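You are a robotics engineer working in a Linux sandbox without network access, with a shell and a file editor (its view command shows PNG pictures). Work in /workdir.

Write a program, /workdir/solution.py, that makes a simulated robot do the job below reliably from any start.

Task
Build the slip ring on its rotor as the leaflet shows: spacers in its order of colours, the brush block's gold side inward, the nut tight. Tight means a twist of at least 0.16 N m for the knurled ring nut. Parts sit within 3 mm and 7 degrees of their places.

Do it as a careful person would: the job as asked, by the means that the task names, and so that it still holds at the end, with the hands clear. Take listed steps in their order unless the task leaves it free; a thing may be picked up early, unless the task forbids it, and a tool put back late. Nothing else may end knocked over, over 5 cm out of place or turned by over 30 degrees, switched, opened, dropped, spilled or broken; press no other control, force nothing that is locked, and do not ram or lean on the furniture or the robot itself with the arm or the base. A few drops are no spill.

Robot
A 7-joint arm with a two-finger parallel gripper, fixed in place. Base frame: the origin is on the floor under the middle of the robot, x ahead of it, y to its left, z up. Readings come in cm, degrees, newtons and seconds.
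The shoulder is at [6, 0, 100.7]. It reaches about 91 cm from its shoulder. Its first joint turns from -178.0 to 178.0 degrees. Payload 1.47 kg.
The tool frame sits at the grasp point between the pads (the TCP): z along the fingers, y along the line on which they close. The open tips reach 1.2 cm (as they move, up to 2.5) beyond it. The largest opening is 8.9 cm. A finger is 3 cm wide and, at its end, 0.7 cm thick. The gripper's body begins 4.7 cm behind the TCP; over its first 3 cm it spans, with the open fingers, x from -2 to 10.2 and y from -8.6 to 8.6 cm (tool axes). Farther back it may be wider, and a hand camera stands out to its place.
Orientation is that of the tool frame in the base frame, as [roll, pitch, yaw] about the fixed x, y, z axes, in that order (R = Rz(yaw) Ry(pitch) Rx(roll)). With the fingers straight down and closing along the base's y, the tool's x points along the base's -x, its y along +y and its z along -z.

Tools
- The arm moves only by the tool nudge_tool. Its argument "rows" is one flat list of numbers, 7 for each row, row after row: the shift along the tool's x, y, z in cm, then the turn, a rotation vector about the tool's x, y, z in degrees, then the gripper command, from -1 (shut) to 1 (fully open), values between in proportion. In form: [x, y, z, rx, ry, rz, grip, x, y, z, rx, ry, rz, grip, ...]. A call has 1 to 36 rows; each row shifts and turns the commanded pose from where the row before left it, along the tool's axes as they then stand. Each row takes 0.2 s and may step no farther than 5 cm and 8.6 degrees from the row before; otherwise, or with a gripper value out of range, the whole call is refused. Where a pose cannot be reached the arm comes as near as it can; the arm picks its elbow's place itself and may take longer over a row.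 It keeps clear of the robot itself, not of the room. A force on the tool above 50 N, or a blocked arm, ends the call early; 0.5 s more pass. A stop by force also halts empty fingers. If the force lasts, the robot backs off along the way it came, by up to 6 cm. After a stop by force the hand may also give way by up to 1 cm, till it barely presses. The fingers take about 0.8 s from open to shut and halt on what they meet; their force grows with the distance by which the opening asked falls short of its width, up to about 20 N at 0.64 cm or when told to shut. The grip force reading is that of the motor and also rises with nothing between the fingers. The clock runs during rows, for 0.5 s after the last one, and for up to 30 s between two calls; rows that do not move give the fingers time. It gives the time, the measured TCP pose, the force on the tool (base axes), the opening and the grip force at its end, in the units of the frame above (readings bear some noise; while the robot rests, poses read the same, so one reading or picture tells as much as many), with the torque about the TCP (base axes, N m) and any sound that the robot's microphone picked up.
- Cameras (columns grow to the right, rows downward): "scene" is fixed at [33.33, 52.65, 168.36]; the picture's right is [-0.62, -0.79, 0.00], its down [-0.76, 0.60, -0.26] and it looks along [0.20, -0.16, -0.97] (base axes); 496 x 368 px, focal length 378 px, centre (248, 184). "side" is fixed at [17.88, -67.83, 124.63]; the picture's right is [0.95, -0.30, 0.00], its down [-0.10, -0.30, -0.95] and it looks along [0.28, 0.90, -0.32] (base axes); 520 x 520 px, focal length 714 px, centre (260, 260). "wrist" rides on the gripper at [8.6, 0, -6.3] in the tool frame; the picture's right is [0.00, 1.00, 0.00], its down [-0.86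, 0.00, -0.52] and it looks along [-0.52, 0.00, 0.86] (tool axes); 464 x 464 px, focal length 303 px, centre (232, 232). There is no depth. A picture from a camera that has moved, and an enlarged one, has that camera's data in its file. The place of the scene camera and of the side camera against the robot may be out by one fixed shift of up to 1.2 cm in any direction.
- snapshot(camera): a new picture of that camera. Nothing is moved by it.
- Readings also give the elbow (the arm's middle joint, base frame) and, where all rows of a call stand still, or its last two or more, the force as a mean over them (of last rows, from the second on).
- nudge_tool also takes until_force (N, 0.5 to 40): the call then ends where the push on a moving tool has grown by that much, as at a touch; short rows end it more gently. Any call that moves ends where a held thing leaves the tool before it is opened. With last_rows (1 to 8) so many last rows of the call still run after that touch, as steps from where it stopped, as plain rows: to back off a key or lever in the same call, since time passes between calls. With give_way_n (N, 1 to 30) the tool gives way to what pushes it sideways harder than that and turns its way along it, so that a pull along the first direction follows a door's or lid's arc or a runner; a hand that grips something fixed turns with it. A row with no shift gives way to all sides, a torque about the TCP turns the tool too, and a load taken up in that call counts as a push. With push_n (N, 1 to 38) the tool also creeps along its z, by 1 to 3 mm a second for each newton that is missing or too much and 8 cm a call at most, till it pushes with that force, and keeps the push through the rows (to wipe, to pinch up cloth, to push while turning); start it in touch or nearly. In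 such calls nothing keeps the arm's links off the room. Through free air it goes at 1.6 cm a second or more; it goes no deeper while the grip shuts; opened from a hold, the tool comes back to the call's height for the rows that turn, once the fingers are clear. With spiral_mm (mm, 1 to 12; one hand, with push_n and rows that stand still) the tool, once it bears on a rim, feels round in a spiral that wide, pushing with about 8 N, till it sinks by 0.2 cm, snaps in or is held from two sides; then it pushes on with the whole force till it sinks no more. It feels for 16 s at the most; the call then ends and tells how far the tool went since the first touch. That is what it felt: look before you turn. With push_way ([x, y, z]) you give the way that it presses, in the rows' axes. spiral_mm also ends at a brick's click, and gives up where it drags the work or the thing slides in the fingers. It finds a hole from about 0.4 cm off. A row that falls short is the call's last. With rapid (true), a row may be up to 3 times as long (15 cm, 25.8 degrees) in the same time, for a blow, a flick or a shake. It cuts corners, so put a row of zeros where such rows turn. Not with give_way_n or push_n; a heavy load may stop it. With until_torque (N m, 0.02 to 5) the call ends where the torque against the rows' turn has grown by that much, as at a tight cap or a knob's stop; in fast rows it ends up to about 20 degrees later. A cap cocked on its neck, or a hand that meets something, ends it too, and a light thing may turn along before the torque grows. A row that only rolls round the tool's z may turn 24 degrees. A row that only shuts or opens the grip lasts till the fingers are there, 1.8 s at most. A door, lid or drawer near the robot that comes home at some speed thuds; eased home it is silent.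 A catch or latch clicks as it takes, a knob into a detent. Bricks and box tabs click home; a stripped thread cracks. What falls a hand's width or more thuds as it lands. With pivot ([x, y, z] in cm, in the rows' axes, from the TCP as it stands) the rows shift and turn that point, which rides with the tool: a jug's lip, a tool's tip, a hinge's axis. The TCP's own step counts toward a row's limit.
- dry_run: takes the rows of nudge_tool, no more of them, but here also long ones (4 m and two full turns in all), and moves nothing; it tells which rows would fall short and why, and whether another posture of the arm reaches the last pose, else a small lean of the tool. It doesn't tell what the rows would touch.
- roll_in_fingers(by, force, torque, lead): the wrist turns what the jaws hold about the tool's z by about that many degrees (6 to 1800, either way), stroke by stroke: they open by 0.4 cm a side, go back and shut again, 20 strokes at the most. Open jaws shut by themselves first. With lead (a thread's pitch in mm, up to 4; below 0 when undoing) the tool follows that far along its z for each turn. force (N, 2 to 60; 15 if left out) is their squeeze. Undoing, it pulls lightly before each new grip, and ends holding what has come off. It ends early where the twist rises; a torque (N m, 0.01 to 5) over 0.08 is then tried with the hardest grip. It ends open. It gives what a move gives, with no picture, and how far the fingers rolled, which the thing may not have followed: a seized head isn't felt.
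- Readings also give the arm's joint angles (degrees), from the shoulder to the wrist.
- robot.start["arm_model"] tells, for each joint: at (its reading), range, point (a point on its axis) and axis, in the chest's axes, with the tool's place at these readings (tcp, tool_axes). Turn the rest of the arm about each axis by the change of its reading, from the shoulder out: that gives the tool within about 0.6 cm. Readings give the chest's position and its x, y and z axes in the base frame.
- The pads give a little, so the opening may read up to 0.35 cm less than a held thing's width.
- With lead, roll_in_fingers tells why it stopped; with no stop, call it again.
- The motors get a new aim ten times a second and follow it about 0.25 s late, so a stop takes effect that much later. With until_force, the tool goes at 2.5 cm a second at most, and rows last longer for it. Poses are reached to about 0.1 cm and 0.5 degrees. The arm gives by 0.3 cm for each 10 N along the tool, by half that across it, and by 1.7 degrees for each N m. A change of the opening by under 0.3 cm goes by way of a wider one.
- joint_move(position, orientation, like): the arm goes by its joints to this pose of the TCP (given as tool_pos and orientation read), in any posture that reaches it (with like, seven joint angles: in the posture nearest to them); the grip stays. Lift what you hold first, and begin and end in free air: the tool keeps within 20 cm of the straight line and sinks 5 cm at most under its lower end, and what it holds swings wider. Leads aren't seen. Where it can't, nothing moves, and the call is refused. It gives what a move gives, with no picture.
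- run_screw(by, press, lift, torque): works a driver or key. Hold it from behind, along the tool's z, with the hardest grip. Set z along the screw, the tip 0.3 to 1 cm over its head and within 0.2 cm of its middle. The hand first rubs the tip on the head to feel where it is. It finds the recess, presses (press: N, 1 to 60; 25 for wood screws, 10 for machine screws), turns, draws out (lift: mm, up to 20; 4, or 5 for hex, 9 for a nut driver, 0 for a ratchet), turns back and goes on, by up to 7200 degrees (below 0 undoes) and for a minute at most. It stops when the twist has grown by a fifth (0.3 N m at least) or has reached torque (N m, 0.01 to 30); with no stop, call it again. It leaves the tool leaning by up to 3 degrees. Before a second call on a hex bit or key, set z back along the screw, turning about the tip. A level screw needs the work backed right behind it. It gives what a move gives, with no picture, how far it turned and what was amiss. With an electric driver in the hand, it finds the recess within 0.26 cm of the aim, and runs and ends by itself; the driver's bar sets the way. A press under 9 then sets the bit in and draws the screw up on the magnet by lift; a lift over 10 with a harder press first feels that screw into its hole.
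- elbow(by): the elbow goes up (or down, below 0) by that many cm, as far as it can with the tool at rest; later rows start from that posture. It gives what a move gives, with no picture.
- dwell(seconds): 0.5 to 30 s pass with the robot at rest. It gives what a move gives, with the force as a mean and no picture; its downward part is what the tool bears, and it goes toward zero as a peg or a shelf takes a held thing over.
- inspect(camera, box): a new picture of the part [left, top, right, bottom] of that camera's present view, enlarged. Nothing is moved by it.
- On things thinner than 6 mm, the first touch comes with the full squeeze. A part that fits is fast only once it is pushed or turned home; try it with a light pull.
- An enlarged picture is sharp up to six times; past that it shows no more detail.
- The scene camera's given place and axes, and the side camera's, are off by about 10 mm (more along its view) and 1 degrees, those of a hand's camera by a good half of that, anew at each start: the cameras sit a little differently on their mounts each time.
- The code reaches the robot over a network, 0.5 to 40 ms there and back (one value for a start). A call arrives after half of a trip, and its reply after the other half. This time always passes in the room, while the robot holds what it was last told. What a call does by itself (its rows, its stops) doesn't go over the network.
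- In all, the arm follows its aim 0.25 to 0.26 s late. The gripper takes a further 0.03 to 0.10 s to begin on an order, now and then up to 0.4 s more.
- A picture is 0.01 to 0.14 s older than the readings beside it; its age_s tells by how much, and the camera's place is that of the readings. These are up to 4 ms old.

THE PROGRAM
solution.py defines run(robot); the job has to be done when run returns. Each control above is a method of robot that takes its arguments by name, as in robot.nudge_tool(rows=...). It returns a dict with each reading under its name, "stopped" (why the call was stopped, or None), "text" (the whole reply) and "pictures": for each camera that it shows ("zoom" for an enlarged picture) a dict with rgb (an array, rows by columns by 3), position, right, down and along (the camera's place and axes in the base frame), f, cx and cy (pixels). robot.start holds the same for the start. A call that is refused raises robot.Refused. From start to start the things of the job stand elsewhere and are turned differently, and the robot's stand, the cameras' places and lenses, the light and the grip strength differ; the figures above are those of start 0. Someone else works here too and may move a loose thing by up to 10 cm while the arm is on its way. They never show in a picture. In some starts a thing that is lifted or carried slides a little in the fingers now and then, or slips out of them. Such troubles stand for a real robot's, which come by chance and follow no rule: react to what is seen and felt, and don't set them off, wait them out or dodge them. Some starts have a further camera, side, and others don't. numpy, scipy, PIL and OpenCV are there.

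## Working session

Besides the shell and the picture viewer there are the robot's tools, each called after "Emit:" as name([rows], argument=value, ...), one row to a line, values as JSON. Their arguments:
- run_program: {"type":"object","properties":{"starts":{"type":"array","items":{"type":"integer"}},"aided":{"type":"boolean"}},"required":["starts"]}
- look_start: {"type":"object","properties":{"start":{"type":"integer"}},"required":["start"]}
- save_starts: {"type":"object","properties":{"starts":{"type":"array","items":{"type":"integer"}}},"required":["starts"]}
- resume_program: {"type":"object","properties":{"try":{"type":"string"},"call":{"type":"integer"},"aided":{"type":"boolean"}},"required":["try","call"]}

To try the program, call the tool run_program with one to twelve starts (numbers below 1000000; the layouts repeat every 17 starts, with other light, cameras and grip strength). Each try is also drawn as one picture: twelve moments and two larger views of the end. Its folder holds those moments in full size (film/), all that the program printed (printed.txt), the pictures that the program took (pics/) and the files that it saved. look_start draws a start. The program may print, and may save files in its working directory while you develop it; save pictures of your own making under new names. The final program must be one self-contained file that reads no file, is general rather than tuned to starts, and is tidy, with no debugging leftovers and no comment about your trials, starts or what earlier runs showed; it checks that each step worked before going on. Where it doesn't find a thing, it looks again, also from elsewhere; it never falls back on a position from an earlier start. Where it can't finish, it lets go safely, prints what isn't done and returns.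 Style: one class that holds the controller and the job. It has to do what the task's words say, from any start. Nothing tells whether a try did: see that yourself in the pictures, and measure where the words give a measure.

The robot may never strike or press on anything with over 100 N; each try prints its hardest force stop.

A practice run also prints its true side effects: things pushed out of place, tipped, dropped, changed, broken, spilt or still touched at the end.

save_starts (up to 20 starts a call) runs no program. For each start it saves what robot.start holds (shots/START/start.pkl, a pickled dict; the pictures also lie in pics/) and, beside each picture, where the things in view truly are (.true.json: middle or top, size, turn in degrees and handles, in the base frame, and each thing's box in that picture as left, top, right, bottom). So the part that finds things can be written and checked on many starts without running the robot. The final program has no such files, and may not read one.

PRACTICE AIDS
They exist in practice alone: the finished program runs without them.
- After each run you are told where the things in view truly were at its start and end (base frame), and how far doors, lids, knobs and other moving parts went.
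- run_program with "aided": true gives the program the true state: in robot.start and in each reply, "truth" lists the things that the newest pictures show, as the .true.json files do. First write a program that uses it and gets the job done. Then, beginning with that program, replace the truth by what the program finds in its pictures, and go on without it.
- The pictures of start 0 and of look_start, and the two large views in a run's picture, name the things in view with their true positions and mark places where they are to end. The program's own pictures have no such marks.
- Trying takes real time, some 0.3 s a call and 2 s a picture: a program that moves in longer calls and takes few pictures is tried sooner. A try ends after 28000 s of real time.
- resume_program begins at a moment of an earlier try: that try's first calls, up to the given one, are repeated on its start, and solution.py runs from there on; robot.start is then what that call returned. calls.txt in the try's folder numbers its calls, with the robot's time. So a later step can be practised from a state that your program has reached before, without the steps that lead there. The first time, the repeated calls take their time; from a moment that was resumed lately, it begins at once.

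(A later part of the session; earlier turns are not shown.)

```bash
                self.nudge([np.zeros(6)] * 4, push_n=8, spiral_mm=3, push_way=(self.axes @ -UP).tolist())
                left = self.position[2] - inside[0][2]
                if 0.2 < left < depth - 0.2:
                    left = self.lower(self.position - left * UP, *inside[1:], force=4, step=0.15)
            if left <= 0.2 or not self.holds():
                return self.holds()
        return False

    def push_home(self, bottom):
        """Slides the inserted part straight down until its origin is at this height or it touches."""
        origin = self.position + self.held.origin @ self.axes
        if origin[2] > bottom:
            self.lower(self.position + (bottom - origin[2]) * UP, self.yaw, self.held.tilt, force=6, step=0.3)

    def press(self, position, yaw, gap):
        """Presses lightly with the fingertips, down to this position at most."""
        pose = (position + tip_depth(gap) * UP, yaw, 0)
        self.rise()
        self.opening = gap
        if self.travel(*pose) and self.settle(np.append(position[:2], self.position[2]), yaw, 0):
            self.lower(*pose, force=8, step=0.3)
        self.rise()

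    # The rings

    def ring_grasp(self, thing):
        """Plans how to take a ring that lies flat. A leaning hand takes it with the corner of its pads."""
        radius, height = RINGS[thing.kind]

        def place(yaw, tilt):
            lean = np.sin(np.radians(tilt))
            inset = min(1.5, 0.13 / max(lean, 1e-6))
            edge = np.array([inset - 1.5, 0, tip_depth(2 * radius)])
            return thing.at + (0.1 + inset * lean) * UP - edge @ tool_axes(yaw, tilt)

        liked = (0, 60, -60)[thing.tries % 3]
        options = [(3 * tilt + 0.1 * abs(turn - liked), self.bearing(thing.at) + turn, tilt)
                   for tilt in range(0, 46, 5) for turn in range(-160, 161, 10)]
        return self.plan(place, options, 2 * radius + 1.4, thing)

    def take_ring(self, thing):
        """Comes down to a ring, checks from close by where and what it is, and takes it."""
        radius, height = RINGS[thing.kind]
        pose = self.ring_grasp(thing)
        if not self.approach(thing, pose, 2 * radius, 4):
            return False
        view = self.picture(thing.at + height * UP, 4)
        xy, quality = search_pose([view], ring_shape(thing.kind), lambda p: upright(*p, self.table), [thing.at[:2]], 0.8)
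        shift = np.append(xy - thing.at[:2], 0)
        if quality < 0.62 or np.linalg.norm(shift) > 0.7:
            self.rise()
            self.forget(thing)
            self.notice([self.picture()])
            return False
        thing.at, thing.yaw = thing.at + shift, pose[1]
        kind = ring_kind(view, thing.at + height * UP, radius)
        if kind != thing.kind:
            thing.kind = kind
            return False
        return self.grasp((pose[0] + shift, *pose[1:]), 2 * radius, thing.at)

    def thread_ring(self, kind):
        """Carries the held ring to the shaft and slides it on as far as the hand can go."""
        low = self.foot + max(self.stack, 5.5) * UP
        options = [(abs(turn), self.bearing(self.foot) + turn, self.held.tilt) for turn in range(-160, 161, 10)]
        pose = self.plan(lambda yaw, _: self.carrying_pose(low, yaw)[0], options, self.gap + 1.2, self.foot)
        yaw = self.bearing(self.foot) if pose is None else pose[1]
        if not self.insert(self.foot + SHAFT_TOP * UP, 0.55 if kind == "nut" else 1.4, lambda: yaw,
                           lambda: self.see_held(ring_shape(kind), 0.5, RINGS[kind][0] + 1.1, 0.01, 0.62)):
            self.put_back()
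            return False
        under_palm = (self.held.origin[2] + 4.7) / np.cos(np.radians(self.tilt)) - 0.8
        self.push_home(self.table + max(self.stack - 0.1, SHAFT_TOP - under_palm))
        self.release()
        return True

    def ring_lift(self, kind):
        """How far above its place a ring of this kind sits on the shaft, or None if it is not seen there."""
        radius, height = RINGS[kind]
        seat = self.foot + self.stack * UP
        for turn in (0, 70, -70):
            if turn or abs(self.tilt) > 10 or np.linalg.norm((self.position - seat)[:2]) > 2:
                self.travel(seat, self.bearing(seat) + turn, 0)
            view = self.picture(seat + 1.5 * UP, 4)
            view.hidden |= paint(view, post(0.7, self.stack + height, SHAFT_TOP) + self.foot)
            fits = [fit_pose([view], ring_shape(kind, True), standing, seat + lift * UP, (0.15, 0.1, 0.06), [0.03, 0.03, 0.3])
                    for lift in (0, 0.3, 0.6)]
            for p, quality in sorted(fits, key=lambda fit: -fit[1])[:1]:
                if quality > 0.45 and p[2] > seat[2] - 0.45 and ring_kind(view, p + height * UP, radius) == kind:
                    return p[2] - seat[2]
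        return None

    def add_ring(self, kind):
        for _ in range(5):
            self.fetch(kind, self.take_ring)
            threaded = self.thread_ring(kind)
            lift = self.ring_lift(kind)
            if lift is None or lift > 0.3:
                reach = max(self.stack + RINGS[kind][1], SHAFT_TOP - 6.8)
                self.press(self.foot + reach * UP, self.bearing(self.foot), 1.8)
                lift = self.ring_lift(kind)
            if lift is not None and lift <= 0.3:
                self.stack += RINGS[kind][1]
                return
            if threaded or lift is not None:
                raise RuntimeError("it does not go down to its place")
        raise RuntimeError("it could not be put on the shaft")

    # The housing and the brush block

    def measure(self, shape, at, turns, height, sides=(125, -125, 60, -60)):
        """Fits an upright part to enlarged views from several sides. Gives its pose and the views, or None."""
        views = []
        rotor = np.concatenate([post(2.8, 1.8, FLANGE_TOP), post(1.7, 0, self.stack), post(0.7, 0, SHAFT_TOP)])
        for side in sides:
            if self.aim(at + height / 2 * UP, side, -5, 26):
                views.append(self.picture(at + height / 2 * UP, 6.5))
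                views[-1].hidden |= paint(views[-1], rotor + self.foot)
                if len(views) >= 2:
                    p, quality = search_pose(views, shape, standing, [[*at, turn] for turn in turns], 1.2, [1, 1, 0.1, 20])
                    if quality > 0.45:
                        return p, views
                    if quality < 0.25:
                        break
        return None, views

    def tall_grasp(self, target, p, width, height, offset, turns):
        """Plans a grasp on an upright part such that the hand can also turn it to face away from the leaflet.

        The fingertips come to that height on it, offset outward. Turns are the camera's sides, with their costs.
        """
        def place(yaw, tilt):
            return p[:3] + offset * heading(p[3]) + height * UP - tip_depth(width) * tool_axes(yaw, tilt)[2]

        options = [(3 * abs(tilt) + cost + 0.1 * abs(wrap(p[3] + turn - self.bearing(p))), p[3] + turn, tilt)
                   for turn, cost in turns for tilt in range(-30, 31, 3)
                   if abs(wrap(self.front + 180 + turn - self.bearing(self.foot))) < 164]
        return self.plan(place, options, width + 1.4, target)

    def take_tall(self, thing, shape, p, pose, width, above):
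        """Comes down over an upright part, checks that it is still there, and takes it."""
        if not self.approach(thing, pose, width, above):
            return False
        view = self.picture(p[:3] + 4 * UP, 6)
        now, quality = fit_pose([view], shape, standing, p, (0.3, 0.15, 0.08), [0.3, 0.3, 0.02, 1])
        if quality < 0.35 or np.linalg.norm(now[:2] - p[:2]) > 0.3:
            self.rise()
            self.forget(thing)
            return False
        thing.at, thing.yaw = p[:3], pose[1]
        return self.grasp(pose, width, p[:3], p[3])

    def housing_grasp(self, target, p):
        turns = [(side + turn, 0.5 * abs(turn)) for side in (0, 180) for turn in range(-25, 26, 5)]
        return self.tall_grasp(target, p, 4.2, HOUSING_HEIGHT - 3.2, 0, turns)

    def take_housing(self, thing):
        p, _ = self.measure(HOUSING, thing.at, range(0, 360, 10), HOUSING_HEIGHT)
        if p is None:
            self.forget(thing)
            return False
        return self.take_tall(thing, HOUSING, p, self.housing_grasp(thing, p), 4.2, 4.2)

    def find_housing_on_rotor(self):
        turns = np.arange(-30, 31, 10) + self.front + 180
        self.housing, views = self.measure(HOUSING, self.foot + FLANGE_TOP * UP, turns, HOUSING_HEIGHT)
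        return views

    def true_up_housing(self):
        """Checks that the housing is down and faces the right way, and corrects it if not."""
        seat = self.foot + FLANGE_TOP * UP
        for _ in range(4):
            if self.housing is None:
                raise RuntimeError("the housing is not seen on the rotor")
            if self.housing[2] < seat[2] + 0.2 and abs(wrap(self.housing[3] - self.front - 180)) < 3.5:
                return
            p = np.array([*seat[:2], *self.housing[2:]])
            pose = self.housing_grasp(self.foot, p)
            self.rise()
            self.opening = 5.6
            if pose is not None and self.travel(*pose) and self.grasp(pose, 4.2, p[:3], p[3]):
                self.move(*self.carrying_pose(p[:3], self.front + 180 - self.held.spin), until_torque=0.3)
                self.push_home(seat[2] - 0.1)
                self.release()
            self.find_housing_on_rotor()
        raise RuntimeError("the housing does not sit in its place")

    def add_housing(self):
        for _ in range(4):
            self.fetch("housing", self.take_housing)
            if self.insert(self.foot + self.stack * UP, 1.5, lambda: self.front + 180 - self.held.spin,
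                           lambda: self.see_held(HOUSING, 5, 5.5, 5, 0.45)):
                self.push_home(self.table + FLANGE_TOP - 0.1)
                self.release()
            else:
                self.put_back()
            self.find_housing_on_rotor()
            if self.housing is not None:
                return self.true_up_housing()
        raise RuntimeError("it could not be put on the rotor")

    def take_block(self, thing):
        """Takes the brush block. Its pose has x toward the silver side, which is to face outward."""
        p, views = self.measure(BLOCK_IN_STAND, thing.at * [1, 1, 0] + (self.table + 0.4) * UP, range(0, 180, 15), 7)
        if p is None:
            self.forget(thing)
            return False
        faces = [block_face(view, upright(*p)) for view in views]
        for turn in (0, 180, 30, 210, -30, 150):
            if abs(sum(faces)) < 2 and self.aim(p[:3] + 4 * UP, wrap(p[3] + turn - self.bearing(p)), -10, 24):
                faces.append(block_face(self.picture(p[:3] + 4 * UP, 5), upright(*p)))
        if abs(sum(faces)) < 2:
            return False
        p[3] += 180 * (sum(faces) > 0)
        pose = self.tall_grasp(thing, p, 2.0, BLOCK_HEIGHT - 2.2, 1.05, [(180, 0), (0, 20)])
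        return self.take_tall(thing, BLOCK_IN_STAND, p, pose, 2.0, 3.2)

    def block_lift(self, views):
        """How far above the pocket's floor the block sits in these views of the housing, or None if it is not there."""
        slot = self.housing + [*POCKET.out * heading(self.housing[3])[:2], POCKET.floor, 0]
        p, quality = search_pose(views, BLOCK_IN_POCKET, standing, [slot + [0, 0, lift, 0] for lift in np.arange(0, 4.5, 0.4)],
                                 0.2, [0.1, 0.1, 0.5, 2])
        return p[2] - slot[2] if quality > 0.4 else None

    def add_block(self):
        for _ in range(4):
            self.fetch("block", self.take_block)
            self.things.append(Record(kind="stand", at=self.held.thing.at))
            self.move(self.position + 2 * UP, step=0.5)
            slot = self.housing[:3] + POCKET.out * heading(self.housing[3])
            if self.insert(slot + POCKET.top * UP, 1.2, lambda: self.housing[3] - self.held.spin,
                           lambda: self.see_held(BLOCK, 3, 4.5, 1, 0.5)):
                self.push_home(slot[2] + POCKET.floor + 0.5)
                self.release()
            else:
                self.put_back()
            for _ in range(3):
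                views = self.find_housing_on_rotor()
                self.true_up_housing()
                lift = self.block_lift(views)
                if lift is None:
                    break
                if lift < 0.25:
                    return
                outside = self.foot + (POCKET.out + 0.6) * heading(self.housing[3])
                self.press(outside + (FLANGE_TOP + POCKET.floor + BLOCK_HEIGHT) * UP, self.housing[3] + 90, 0)
            else:
                raise RuntimeError("it does not go down in its pocket")
            self.things = [thing for thing in self.things if thing.kind != "stand"]
        raise RuntimeError("it could not be put in its pocket")

    # The nut

    def turn_nut(self, degrees):
        """Takes the nut on the shaft afresh and turns it. Gives the robot's account of the strokes."""
        around = self.foot + (self.stack + 0.35 + tip_depth(3.0)) * UP
        self.opening = 4.4
        if self.position[2] > around[2] + 1.5:
            self.travel(around, self.bearing(around), 0)
            self.settle(np.append(around[:2], self.position[2]), None, 0, 0.15)
            self.lower(around, None, 0)
        self.settle(around, None, 0)
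        lead = float(np.copysign(NUT_PITCH_MM, degrees))
        return self.read(self.robot.roll_in_fingers(by=degrees, force=15, torque=NUT_TORQUE, lead=lead))["text"]

    def add_nut(self):
        for _ in range(5):
            self.fetch("nut", self.take_ring)
            if self.thread_ring("nut") or self.ring_lift("nut") is not None:
                break
        else:
            raise RuntimeError("it could not be put on the shaft")
        for _ in range(14):
            if "rose to the torque" in self.turn_nut(540):
                self.release()
                lift = self.ring_lift("nut")
                if lift is not None and lift < 0.3:
                    self.stack += RINGS["nut"][1]
                    return
        raise RuntimeError("it does not get tight")

    # The job

    def survey(self):
        views = [self.find_rotor()]
        views += self.overview(18) + self.overview(-17)
        self.calibrate_camera(views)
        order = self.read_order()
        self.notice(views)
        return order

    def withdraw(self):
        if self.held:
            self.put_back()
        self.rise()
        self.move([*self.position[:2], max(self.position[2], self.table + 26)])

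    def run(self):
        steps = ["the whole slip ring"]
        try:
            first, second, third, fourth = self.survey()
            steps = ["bearing", first, "brass", second, "brass", third, "brass", fourth, "bearing",
                     "housing", "block", "cover", "nut"]
            special = {"housing": self.add_housing, "block": self.add_block, "nut": self.add_nut}
            while steps:
                special.get(steps[0], lambda: self.add_ring(steps[0]))()
                steps.pop(0)
            steps = ["the last check of the housing"]
            self.find_housing_on_rotor()
            self.true_up_housing()
            print("The slip ring is built and its nut is tight.")
        except (RuntimeError, self.robot.Refused) as trouble:
            print(f"Stopped at {steps[0]}: {trouble}. Not done: {', '.join(steps)}.")
        self.withdraw()


def run(robot):
    SlipRingJob(robot).run()
E
python3 - <<'E'
p='/workdir/src/devtail.py'; s=open(p).read()
a=s.index("_fit = fit_pose"); b=s.index("for n in TRACE_M")
s=s[:a]+'''_fit = fit_pose
def fit_pose(views, shape, pose_of, guess, reaches, slack=None):
    x, q = _fit(views, shape, pose_of, guess, reaches, slack)
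    if len(x) > 2 or reaches[-1] < 0.06:
        for v in views:
            v.marks.append((q, posed(shape.outline(v, pose_of(x))[0], pose_of(x))[:, :3].astype(np.float32)))
    return x, q
_see = SlipRingJob.see_held
def see_held(self, *a):
    o, t, s = self.held.origin, self.held.tilt, self.held.spin; r = _see(self, *a)
    log("HELD", self.held.thing.kind, r, self.held.origin, "moved", self.held.origin - o, f"tilt {self.held.tilt:.1f} ({self.held.tilt - t:+.1f}) spin {self.held.spin - s:+.1f} q {max([m[0] for m in _VIEWS[-1].marks] + [0]):.2f}")
    return r
SlipRingJob.see_held = see_held
_notice = SlipRingJob.notice
def notice(self, views):
    n = len(self.things); _notice(self, views)
    if len(self.things) > n: log("NEW", "; ".join(f"{t.kind} {t.at[:2]} {t.score:.1f}" for t in self.things[n:]))
SlipRingJob.notice = notice
'''+s[b:]
s=s.replace('''if k in ("kind", "at", "order", "score", "top"))''','''if k in ("kind", "at", "order", "top"))''')
s=s.replace('''for x in v[:8]) + ")"''','''for x in v[:5]) + ")"''')
s=s.replace('''        log(f"{name}({', '.join(short(x) for x in a[bool(owner):]) if args else ''}) -> {short(r)}")''','''        log(f"{name}({', '.join(short(x) for x in a[bool(owner):][:2]) if args else ''}) -> {short(r)}")''')
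open(p,'w').write(s)
open('/workdir/src/trace.txt','w').write('''TRACE_M = "read_order ring_grasp take_ring approach grasp insert ring_lift thread_ring add_ring tall_grasp take_tall take_housing take_block add_housing add_block add_nut lower press put_back block_lift true_up_housing measure"
TRACE_F = "find_plate calibrate read_leaflet block_face search_pose"
''')
E
cd /workdir && python3 build.py && cat > lg.py <<'E'
import sys,re,glob
# lg.py RUN... : only the noteworthy lines of each log
for run in [r for a in sys.argv[1:] for r in sorted(glob.glob(f'runs/{a}*'))]:
    out=[]; lifts=[]; view=''; nut=[]; faces=[]
    L=open(run+'/log.txt').read().split('\n')
    for i,l in enumerate(L):
        m=re.search(r'view(\d+)$',l); view=m[1] if m else view
        note=None
        if l.startswith('HELD'):
            m=re.search(r'(True|False) .*moved \[([^\]]*)\] tilt \S+ \((\S+)\) spin (\S+) q (\S+)',l); d=[abs(float(x)) for x in m[2].split()]
            if m[1]=='False' or max(d)>0.25 or abs(float(m[3]))>1 or abs(float(m[4]))>2.5: note=l
        elif l.startswith('ring_lift'):
            v=l.split('-> ')[1]; lifts.append(v)
            if v=='None' or abs(float(v))>0.25: note=l
        elif l.startswith('block_face'): faces.append(l.split('-> ')[1][:2])
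        elif re.match(r'(take_\w+|insert|thread_ring|grasp|approach).*-> False|(ring_grasp|tall_grasp|read_leaflet).*-> None|press|put_back|block_lift|measure.*\(None|Trace|\w*Error',l): note=l
        elif l.startswith('NEW') and any(x.startswith('NEW') for x in L[:i]): note=l
        elif 'roll_' in l: nut.append(re.sub(r'.*fingers rolled: (\S+).*?(stopped: .*)?$',r'\1 \2',l).strip()[:60])
        elif l.startswith('  #') and re.search('heard|spiral|out of reach|left|blocked|above|limit',l): note=re.sub(r" j\[[^]]*\]|'push_way[^}]*| F\[[^]]*\]",'',l)
        if note: out.append(f' L{i} v{view} '+note.strip().replace('kind=','')[:170])
    hs=[re.search(r'-> \(\[([^\]]*)\]',l) for l in L if l.startswith('measure')]
    print('==',run[5:],open(run+'/printed.txt').read().strip()[-150:],'|',L[-2][-20:]); print(' lifts',' '.join(lifts),'faces',' '.join(faces),'nut',nut); print('\n'.join(out[:int(__import__('os').environ.get('N',14))]))
E
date
```

```text
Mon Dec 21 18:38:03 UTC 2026
```

Emit:
run_program(starts=[100,101,107,115])

```text
start 100: the program ran to its end; ended at 754 s after 375 calls; force stops 0; side effects: none; picture: runs/012_start100/film.png
truly, at the start (base frame, cm): ball bearing middle [50.4, 51.5, 74.5], turned 4.0 degrees; red spacer middle [40.1, 49.6, 74.4], turned 85.0 degrees; brass contact ring middle [54.6, 46.5, 74.4], turned 70.0 degrees; purple spacer middle [34.2, 45.3, 74.4], turned 112.0 degrees; brass contact ring middle [27.0, 40.6, 74.4], turned -160.0 degrees; green spacer middle [42.9, 32.4, 74.4], turned 48.0 degrees; brass contact ring middle [59.2, 43.8, 74.4], turned 135.0 degrees; blue spacer middle [66.5, 36.2, 74.4], turned -150.0 degrees; ball bearing middle [40.2, 40.8, 74.5], turned -32.0 degrees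; clear housing middle [64.3, 12.9, 77.9], turned -73.0 degrees; orange brush block middle [73.7, 29.0, 77.7], turned -13.0 degrees; end cover middle [55.8, 17.8, 74.4], turned 26.0 degrees; knurled ring nut middle [48.2, 26.2, 74.6], turned 131.0 degrees; slip ring rotor middle [52.0, 35.0, 80.4], turned -45.0 degrees; blue lead middle [77.1, 6.4, 74.2]; brush stand middle [73.7, 29.0, 74.9], turned -13.0 degrees
truly, at the end (base frame, cm): ball bearing middle [51.9, 35.0, 83.7], turned -70.0 degrees; red spacer middle [51.9, 35.0, 77.8], turned 65.0 degrees; brass contact ring middle [51.9, 35.0, 78.6], turned 113.0 degrees; purple spacer middle [51.9, 35.0, 79.5], turned 98.0 degrees; brass contact ring middle [51.9, 35.0, 82.0], turned 176.0 degrees; green spacer middle [51.9, 35.0, 81.1], turned 24.0 degrees; brass contact ring middle [51.9, 35.0, 80.3], turned -177.0 degrees; blue spacer middle [51.9, 35.0, 82.8], turned -94.0 degrees; ball bearing middle [51.9, 35.0, 76.9], turned -45.0 degrees; clear housing middle [51.5, 34.5, 80.3], turned -46.0 degrees; orange brush block middle [50.0, 33.1, 80.5], turned -46.0 degrees; end cover middle [55.8, 17.8, 74.4], turned 26.0 degrees; knurled ring nut middle [48.2, 26.2, 74.6], turned 131.0 degrees; slip ring rotor middle [52.0, 35.0, 80.4], turned -45.0 degrees; brush stand middle [73.8, 28.9, 74.9], turned -13.0 degrees; leaflet middle [72.0, 52.7, 87.3], turned -43.0 degrees
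Stopped at block: the housing does not sit in its place. Not done: block, cover, nut.

start 101: the program ran to its end; ended at 623 s after 327 calls; force stops 0; side effects: none; picture: runs/012_start101/film.png
truly, at the start (base frame, cm): ball bearing middle [44.2, 23.1, 74.5], turned 159.0 degrees; red spacer middle [46.1, 51.6, 74.4], turned 64.0 degrees; brass contact ring middle [34.0, 67.8, 74.4], turned 180.0 degrees; purple spacer middle [52.0, 40.6, 74.4], turned 82.0 degrees; brass contact ring middle [49.9, 31.4, 74.4], turned 123.0 degrees; green spacer middle [21.9, 56.9, 74.4], turned -55.0 degrees; brass contact ring middle [28.7, 51.7, 74.4], turned -64.0 degrees; blue spacer middle [31.5, 57.0, 74.4], turned -46.0 degrees; ball bearing middle [16.9, 50.0, 74.5], turned 145.0 degrees; clear housing middle [39.3, 54.8, 77.9], turned -23.0 degrees; orange brush block middle [54.4, 17.6, 77.7], turned -16.0 degrees; end cover middle [34.8, 32.8, 74.4], turned -30.0 degrees; knurled ring nut middle [29.9, 45.0, 74.6], turned 104.0 degrees; scrap tray middle [5.3, 62.6, 75.4], turned -45.0 degrees; blue contact lid middle [-6.0, 72.5, 81.7], turned -45.0 degrees; scorched cell middle [-6.0, 70.5, 78.2], turned -45.0 degrees
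truly, at the end (base frame, cm): ball bearing middle [41.3, 38.5, 76.9], turned 176.0 degrees; red spacer middle [41.3, 38.5, 77.8], turned 159.0 degrees; brass contact ring middle [41.4, 38.5, 80.3], turned -140.0 degrees; purple spacer middle [41.3, 38.5, 79.5], turned 40.0 degrees; brass contact ring middle [41.3, 38.5, 82.0], turned 94.0 degrees; green spacer middle [41.3, 38.5, 81.1], turned -81.0 degrees; brass contact ring middle [41.3, 38.5, 78.6], turned -81.0 degrees; blue spacer middle [41.3, 38.5, 82.8], turned -143.0 degrees; ball bearing middle [41.3, 38.5, 83.7], turned 114.0 degrees; clear housing middle [40.9, 38.1, 80.3], turned -46.0 degrees; orange brush block middle [39.4, 36.7, 80.5], turned -45.0 degrees; end cover middle [34.8, 32.8, 74.4], turned -30.0 degrees; knurled ring nut middle [29.9, 45.0, 74.6], turned 104.0 degrees; slip ring rotor middle [41.3, 38.5, 80.4], turned -45.0 degrees; brush stand middle [54.4, 17.6, 74.9], turned -16.0 degrees; leaflet middle [60.7, 57.9, 87.3], turned -45.0 degrees
Stopped at block: the housing does not sit in its place. Not done: block, cover, nut.

start 107: the program ran to its end; ended at 313 s after 173 calls; force stops 0; side effects: none; picture: runs/012_start107/film.png
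truly, at the start (base frame, cm): ball bearing middle [18.9, 55.8, 74.5], turned -164.0 degrees; red spacer middle [32.7, 39.0, 74.4], turned -90.0 degrees; brass contact ring middle [40.2, 74.7, 74.4], turned 14.0 degrees; purple spacer middle [53.3, 49.2, 74.4], turned 19.0 degrees; brass contact ring middle [32.7, 60.4, 74.4], turned 89.0 degrees; green spacer middle [58.9, 45.6, 74.4], turned -123.0 degrees; brass contact ring middle [32.2, 48.0, 74.4], turned 154.0 degrees; blue spacer middle [35.6, 67.8, 74.4], turned 51.0 degrees; ball bearing middle [41.6, 52.4, 74.5], turned -27.0 degrees; clear housing middle [50.8, 26.9, 77.9], turned -140.0 degrees; orange brush block middle [62.9, 31.8, 77.7], turned -15.0 degrees; end cover middle [56.1, 15.8, 74.4], turned 131.0 degrees; knurled ring nut middle [56.5, 35.6, 74.6], turned -61.0 degrees; slip ring rotor middle [44.9, 42.1, 80.4], turned -45.0 degrees
truly, at the end (base frame, cm): ball bearing middle [18.9, 55.8, 74.5], turned -164.0 degrees; red spacer middle [44.9, 42.1, 77.8], turned -96.0 degrees; brass contact ring middle [40.2, 74.7, 74.4], turned 14.0 degrees; purple spacer middle [44.9, 42.0, 79.5], turned 71.0 degrees; brass contact ring middle [44.9, 42.1, 80.3], turned 70.0 degrees; green spacer middle [44.9, 42.1, 81.2], turned -56.0 degrees; brass contact ring middle [44.9, 42.1, 78.6], turned 144.0 degrees; blue spacer middle [35.6, 67.8, 74.4], turned 51.0 degrees; ball bearing middle [44.9, 42.1, 76.9], turned -47.0 degrees; clear housing middle [50.8, 26.9, 77.9], turned -140.0 degrees; orange brush block middle [62.9, 31.8, 77.7], turned -15.0 degrees; end cover middle [56.1, 15.8, 74.4], turned 131.0 degrees; knurled ring nut middle [56.5, 35.6, 74.6], turned -61.0 degrees; brush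 stand middle [62.9, 31.8, 74.9], turned -15.0 degrees; slip ring rotor middle [44.9, 42.1, 80.4], turned -45.0 degrees; blue lead middle [70.0, 13.5, 74.2]
Stopped at brass: no brass could be found and taken. Not done: brass, blue, bearing, housing, block, cover, nut.

start 115: the program ran to its end; ended at 663 s after 346 calls; force stops 0; side effects: none; picture: runs/012_start115/film.png
truly, at the start (base frame, cm): ball bearing middle [48.9, 49.3, 74.5], turned -64.0 degrees; red spacer middle [45.9, 23.5, 74.4], turned 113.0 degrees; brass contact ring middle [55.0, 20.8, 74.4], turned -143.0 degrees; purple spacer middle [81.7, 19.3, 74.4], turned -127.0 degrees; brass contact ring middle [32.7, 48.5, 74.4], turned 67.0 degrees; green spacer middle [69.4, 33.6, 74.4], turned 7.0 degrees; brass contact ring middle [38.6, 51.9, 74.4], turned -57.0 degrees; blue spacer middle [59.5, 45.7, 74.4], turned -21.0 degrees; ball bearing middle [66.1, 28.3, 74.5], turned -129.0 degrees; clear housing middle [61.2, 14.6, 77.9], turned -144.0 degrees; orange brush block middle [68.5, 11.7, 77.7], turned -49.0 degrees; end cover middle [44.8, 31.2, 74.4], turned -26.0 degrees; knurled ring nut middle [60.8, 37.6, 74.6], turned 180.0 degrees; slip ring rotor middle [55.5, 31.5, 80.4], turned -45.0 degrees; brush stand middle [68.5, 11.7, 74.9], turned -49.0 degrees
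truly, at the end (base frame, cm): ball bearing middle [55.5, 31.5, 83.7], turned -119.0 degrees; red spacer middle [55.5, 31.5, 77.8], turned 129.0 degrees; brass contact ring middle [55.5, 31.5, 78.6], turned 128.0 degrees; purple spacer middle [55.5, 31.5, 79.5], turned -108.0 degrees; brass contact ring middle [55.5, 31.5, 82.0], turned 38.0 degrees; green spacer middle [55.5, 31.5, 81.1], turned 41.0 degrees; brass contact ring middle [55.5, 31.5, 80.3], turned -83.0 degrees; blue spacer middle [55.5, 31.5, 82.8], turned -31.0 degrees; ball bearing middle [55.5, 31.5, 76.9], turned -125.0 degrees; clear housing middle [55.1, 31.1, 80.3], turned -52.0 degrees; orange brush block middle [53.4, 29.9, 80.5], turned -52.0 degrees; end cover middle [44.8, 31.2, 74.4], turned -26.0 degrees; knurled ring nut middle [60.8, 37.6, 74.6], turned 180.0 degrees; slip ring rotor middle [55.5, 31.5, 80.4], turned -45.0 degrees; brush stand middle [68.5, 11.6, 74.9], turned -49.0 degrees; leaflet middle [74.6, 49.9, 87.3], turned -45.0 degrees
Stopped at block: the housing does not sit in its place. Not done: block, cover, nut.
```

```bash
cd /workdir && python3 lg.py 012 && wc -l src/*.py
```

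```text
== 012_start100 Stopped at block: the housing does not sit in its place. Not done: block, cover, nut. | .48] real 641 cpu 71
 lifts -0.24 -0.05 -0.20 -0.05 -0.13 -0.02 -0.03 -0.06 -0.10 faces 0 1. 0 1. 0 1. 0 1. 0 1. 0 1. nut []
 L1 v #2 elbow n0 {'by': 15} t2.5 [47.43, 5.13, 105.93] [-180.0, 0.0, 180.0] gap8.87 out of reach, approached as far as the arm can: row 1
 L173 v28 grasp(([34.24 45.24 76.55], 58.05, 0), 3.00) -> False
 L174 v28 take_ring(<purple at=[34.24 45.24 73.98]>) -> False
 L179 v29 NEW block [71.38 30.2 ] 1.0; purple [38.68 40.75] 0.9
 L187 v31 take_ring(<purple at=[34.24 45.24 73.98]>) -> False
 L474 v66 tall_grasp(<block at=[73.87 28.94 73.98]>, [ 73.72  28.99  74.25 255.24]) -> None
 L475 v66 approach(<block at=[73.87 28.94 73.98]>, None) -> False
 L476 v66 take_tall(<block at=[73.87 28.94 73.98]>, <>) -> False
 L477 v66 take_block(<block at=[73.87 28.94 73.98]>) -> False
 L493 v70 tall_grasp(<block at=[73.87 28.94 73.98]>, [ 73.69  28.93  74.34 254.99]) -> None
 L494 v70 approach(<block at=[73.87 28.94 73.98]>, None) -> False
 L495 v70 take_tall(<block at=[73.87 28.94 73.98]>, <>) -> False
 L496 v70 take_block(<block at=[73.87 28.94 73.98]>) -> False
 L506 v73 measure(<>, [71.38 30.2  74.38]) -> (None, (<>, <>, <>))
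== 012_start101 Stopped at block: the housing does not sit in its place. Not done: block, cover, nut. | .03] real 565 cpu 66
 lifts -0.11 -0.00 -0.10 0.11 -0.11 0.04 0.10 0.01 -0.11 faces 0 1. 1. nut []
 L135 v24 grasp(([49.86 31.39 76.58], 45.58, 0), 2.80) -> False
 L136 v24 take_ring(<brass at=[49.86 31.39 74.01]>) -> False
 L178 v29 NEW brass [54.4  35.31] 0.8
 L291 v41 NEW block [67.75 10.42] 0.5; block [69.62  6.31] 0.5
 L299 v43 take_ring(<brass at=[49.86 31.39 74.01]>) -> False
 L321 v46 HELD brass True [-0.05 -0.02  2.65] moved [ 0.   -0.02  0.  ] tilt 2.0 (+1.9) spin -0.0 q 0.99
 L420 v58 NEW block [53.18 21.38] 1.0
 L566 v75 #310 elbow n0 {'by': 15} t584.5 [35.12, 39.42, 95.64] [179.9, 4.9, 172.4] gap8.89 out of reach, approached as far as the arm can: row 1
 L587 v77 #324 elbow n0 {'by': 15} t614.0 [35.21, 39.4, 95.92] [-179.8, 5.0, 172.8] gap8.89 out of reach, approached as far as the arm can: row 1
== 012_start107 Stopped at brass: no brass could be found and taken. Not done: brass, blue, bearing, housing, block, cover, nut. | .94] real 333 cpu 70
 lifts -0.11 0.04 -0.12 0.01 -0.09 0.03 faces  nut []
 L269 v38 ring_grasp(<brass at=[40.19 74.59 73.88]>) -> None
 L270 v38 approach(<brass at=[40.19 74.59 73.88]>, None) -> False
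 L271 v38 take_ring(<brass at=[40.19 74.59 73.88]>) -> False
 L272 v38 ring_grasp(<brass at=[40.19 74.59 73.88]>) -> None
 L273 v38 approach(<brass at=[40.19 74.59 73.88]>, None) -> False
 L274 v38 take_ring(<brass at=[40.19 74.59 73.88]>) -> False
 L275 v38 ring_grasp(<brass at=[40.19 74.59 73.88]>) -> None
 L276 v38 approach(<brass at=[40.19 74.59 73.88]>, None) -> False
 L277 v38 take_ring(<brass at=[40.19 74.59 73.88]>) -> False
 L284 v41 NEW blue [35.62 67.78] 1.9; cover [56.17 15.6 ] 1.7; nut [56.46 35.44] 1.6; brass [40.23 74.66] 1.6; bearing [18.77 55.71] 1.5; block [63.16 31.74] 1.4; housing [51.21 26
 L285 v41 ring_grasp(<brass at=[40.23 74.66 73.88]>) -> None
 L286 v41 approach(<brass at=[40.23 74.66 73.88]>, None) -> False
 L287 v41 take_ring(<brass at=[40.23 74.66 73.88]>) -> False
 L288 v41 ring_grasp(<brass at=[40.23 74.66 73.88]>) -> None
== 012_start115 Stopped at block: the housing does not sit in its place. Not done: block, cover, nut. | .06] real 588 cpu 67
 lifts -0.20 -0.05 -0.13 -0.09 -0.07 -0.15 -0.11 -0.06 -0.13 faces 0 1. 1. 0 1. 1. 0 1. 1. 0 1. 1. nut []
 L1 v #2 elbow n0 {'by': 15} t2.0 [42.57, 10.81, 107.04] [-180.0, 0.0, 180.0] gap8.89 out of reach, approached as far as the arm can: row 1
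 L123 v23 NEW housing [67.39  8.08] 0.5
 L161 v27 NEW brass [100.96  13.62] 0.6
 L446 v60 tall_grasp(<block at=[68.51 11.54 73.95]>, [ 68.49  11.67  74.28 223.35]) -> None
 L447 v60 approach(<block at=[68.51 11.54 73.95]>, None) -> False
 L448 v60 take_tall(<block at=[68.51 11.54 73.95]>, <>) -> False
 L449 v60 take_block(<block at=[68.51 11.54 73.95]>) -> False
 L455 v62 measure(<>, [72.43 10.06 74.35]) -> (None, (<>, <>))
 L456 v62 take_block(<block at=[72.43 10.06 73.95]>) -> False
 L469 v65 tall_grasp(<block at=[68.51 11.54 73.95]>, [ 68.55  11.69  74.21 225.28]) -> None
 L470 v65 approach(<block at=[68.51 11.54 73.95]>, None) -> False
 L471 v65 take_tall(<block at=[68.51 11.54 73.95]>, <>) -> False
 L472 v65 take_block(<block at=[68.51 11.54 73.95]>) -> False
 L484 v68 tall_grasp(<block at=[68.51 11.54 73.95]>, [ 68.52  11.65  74.26 221.98]) -> None
   73 src/devtail.py
  754 src/job.py
  545 src/vision.py
 1372 total
```

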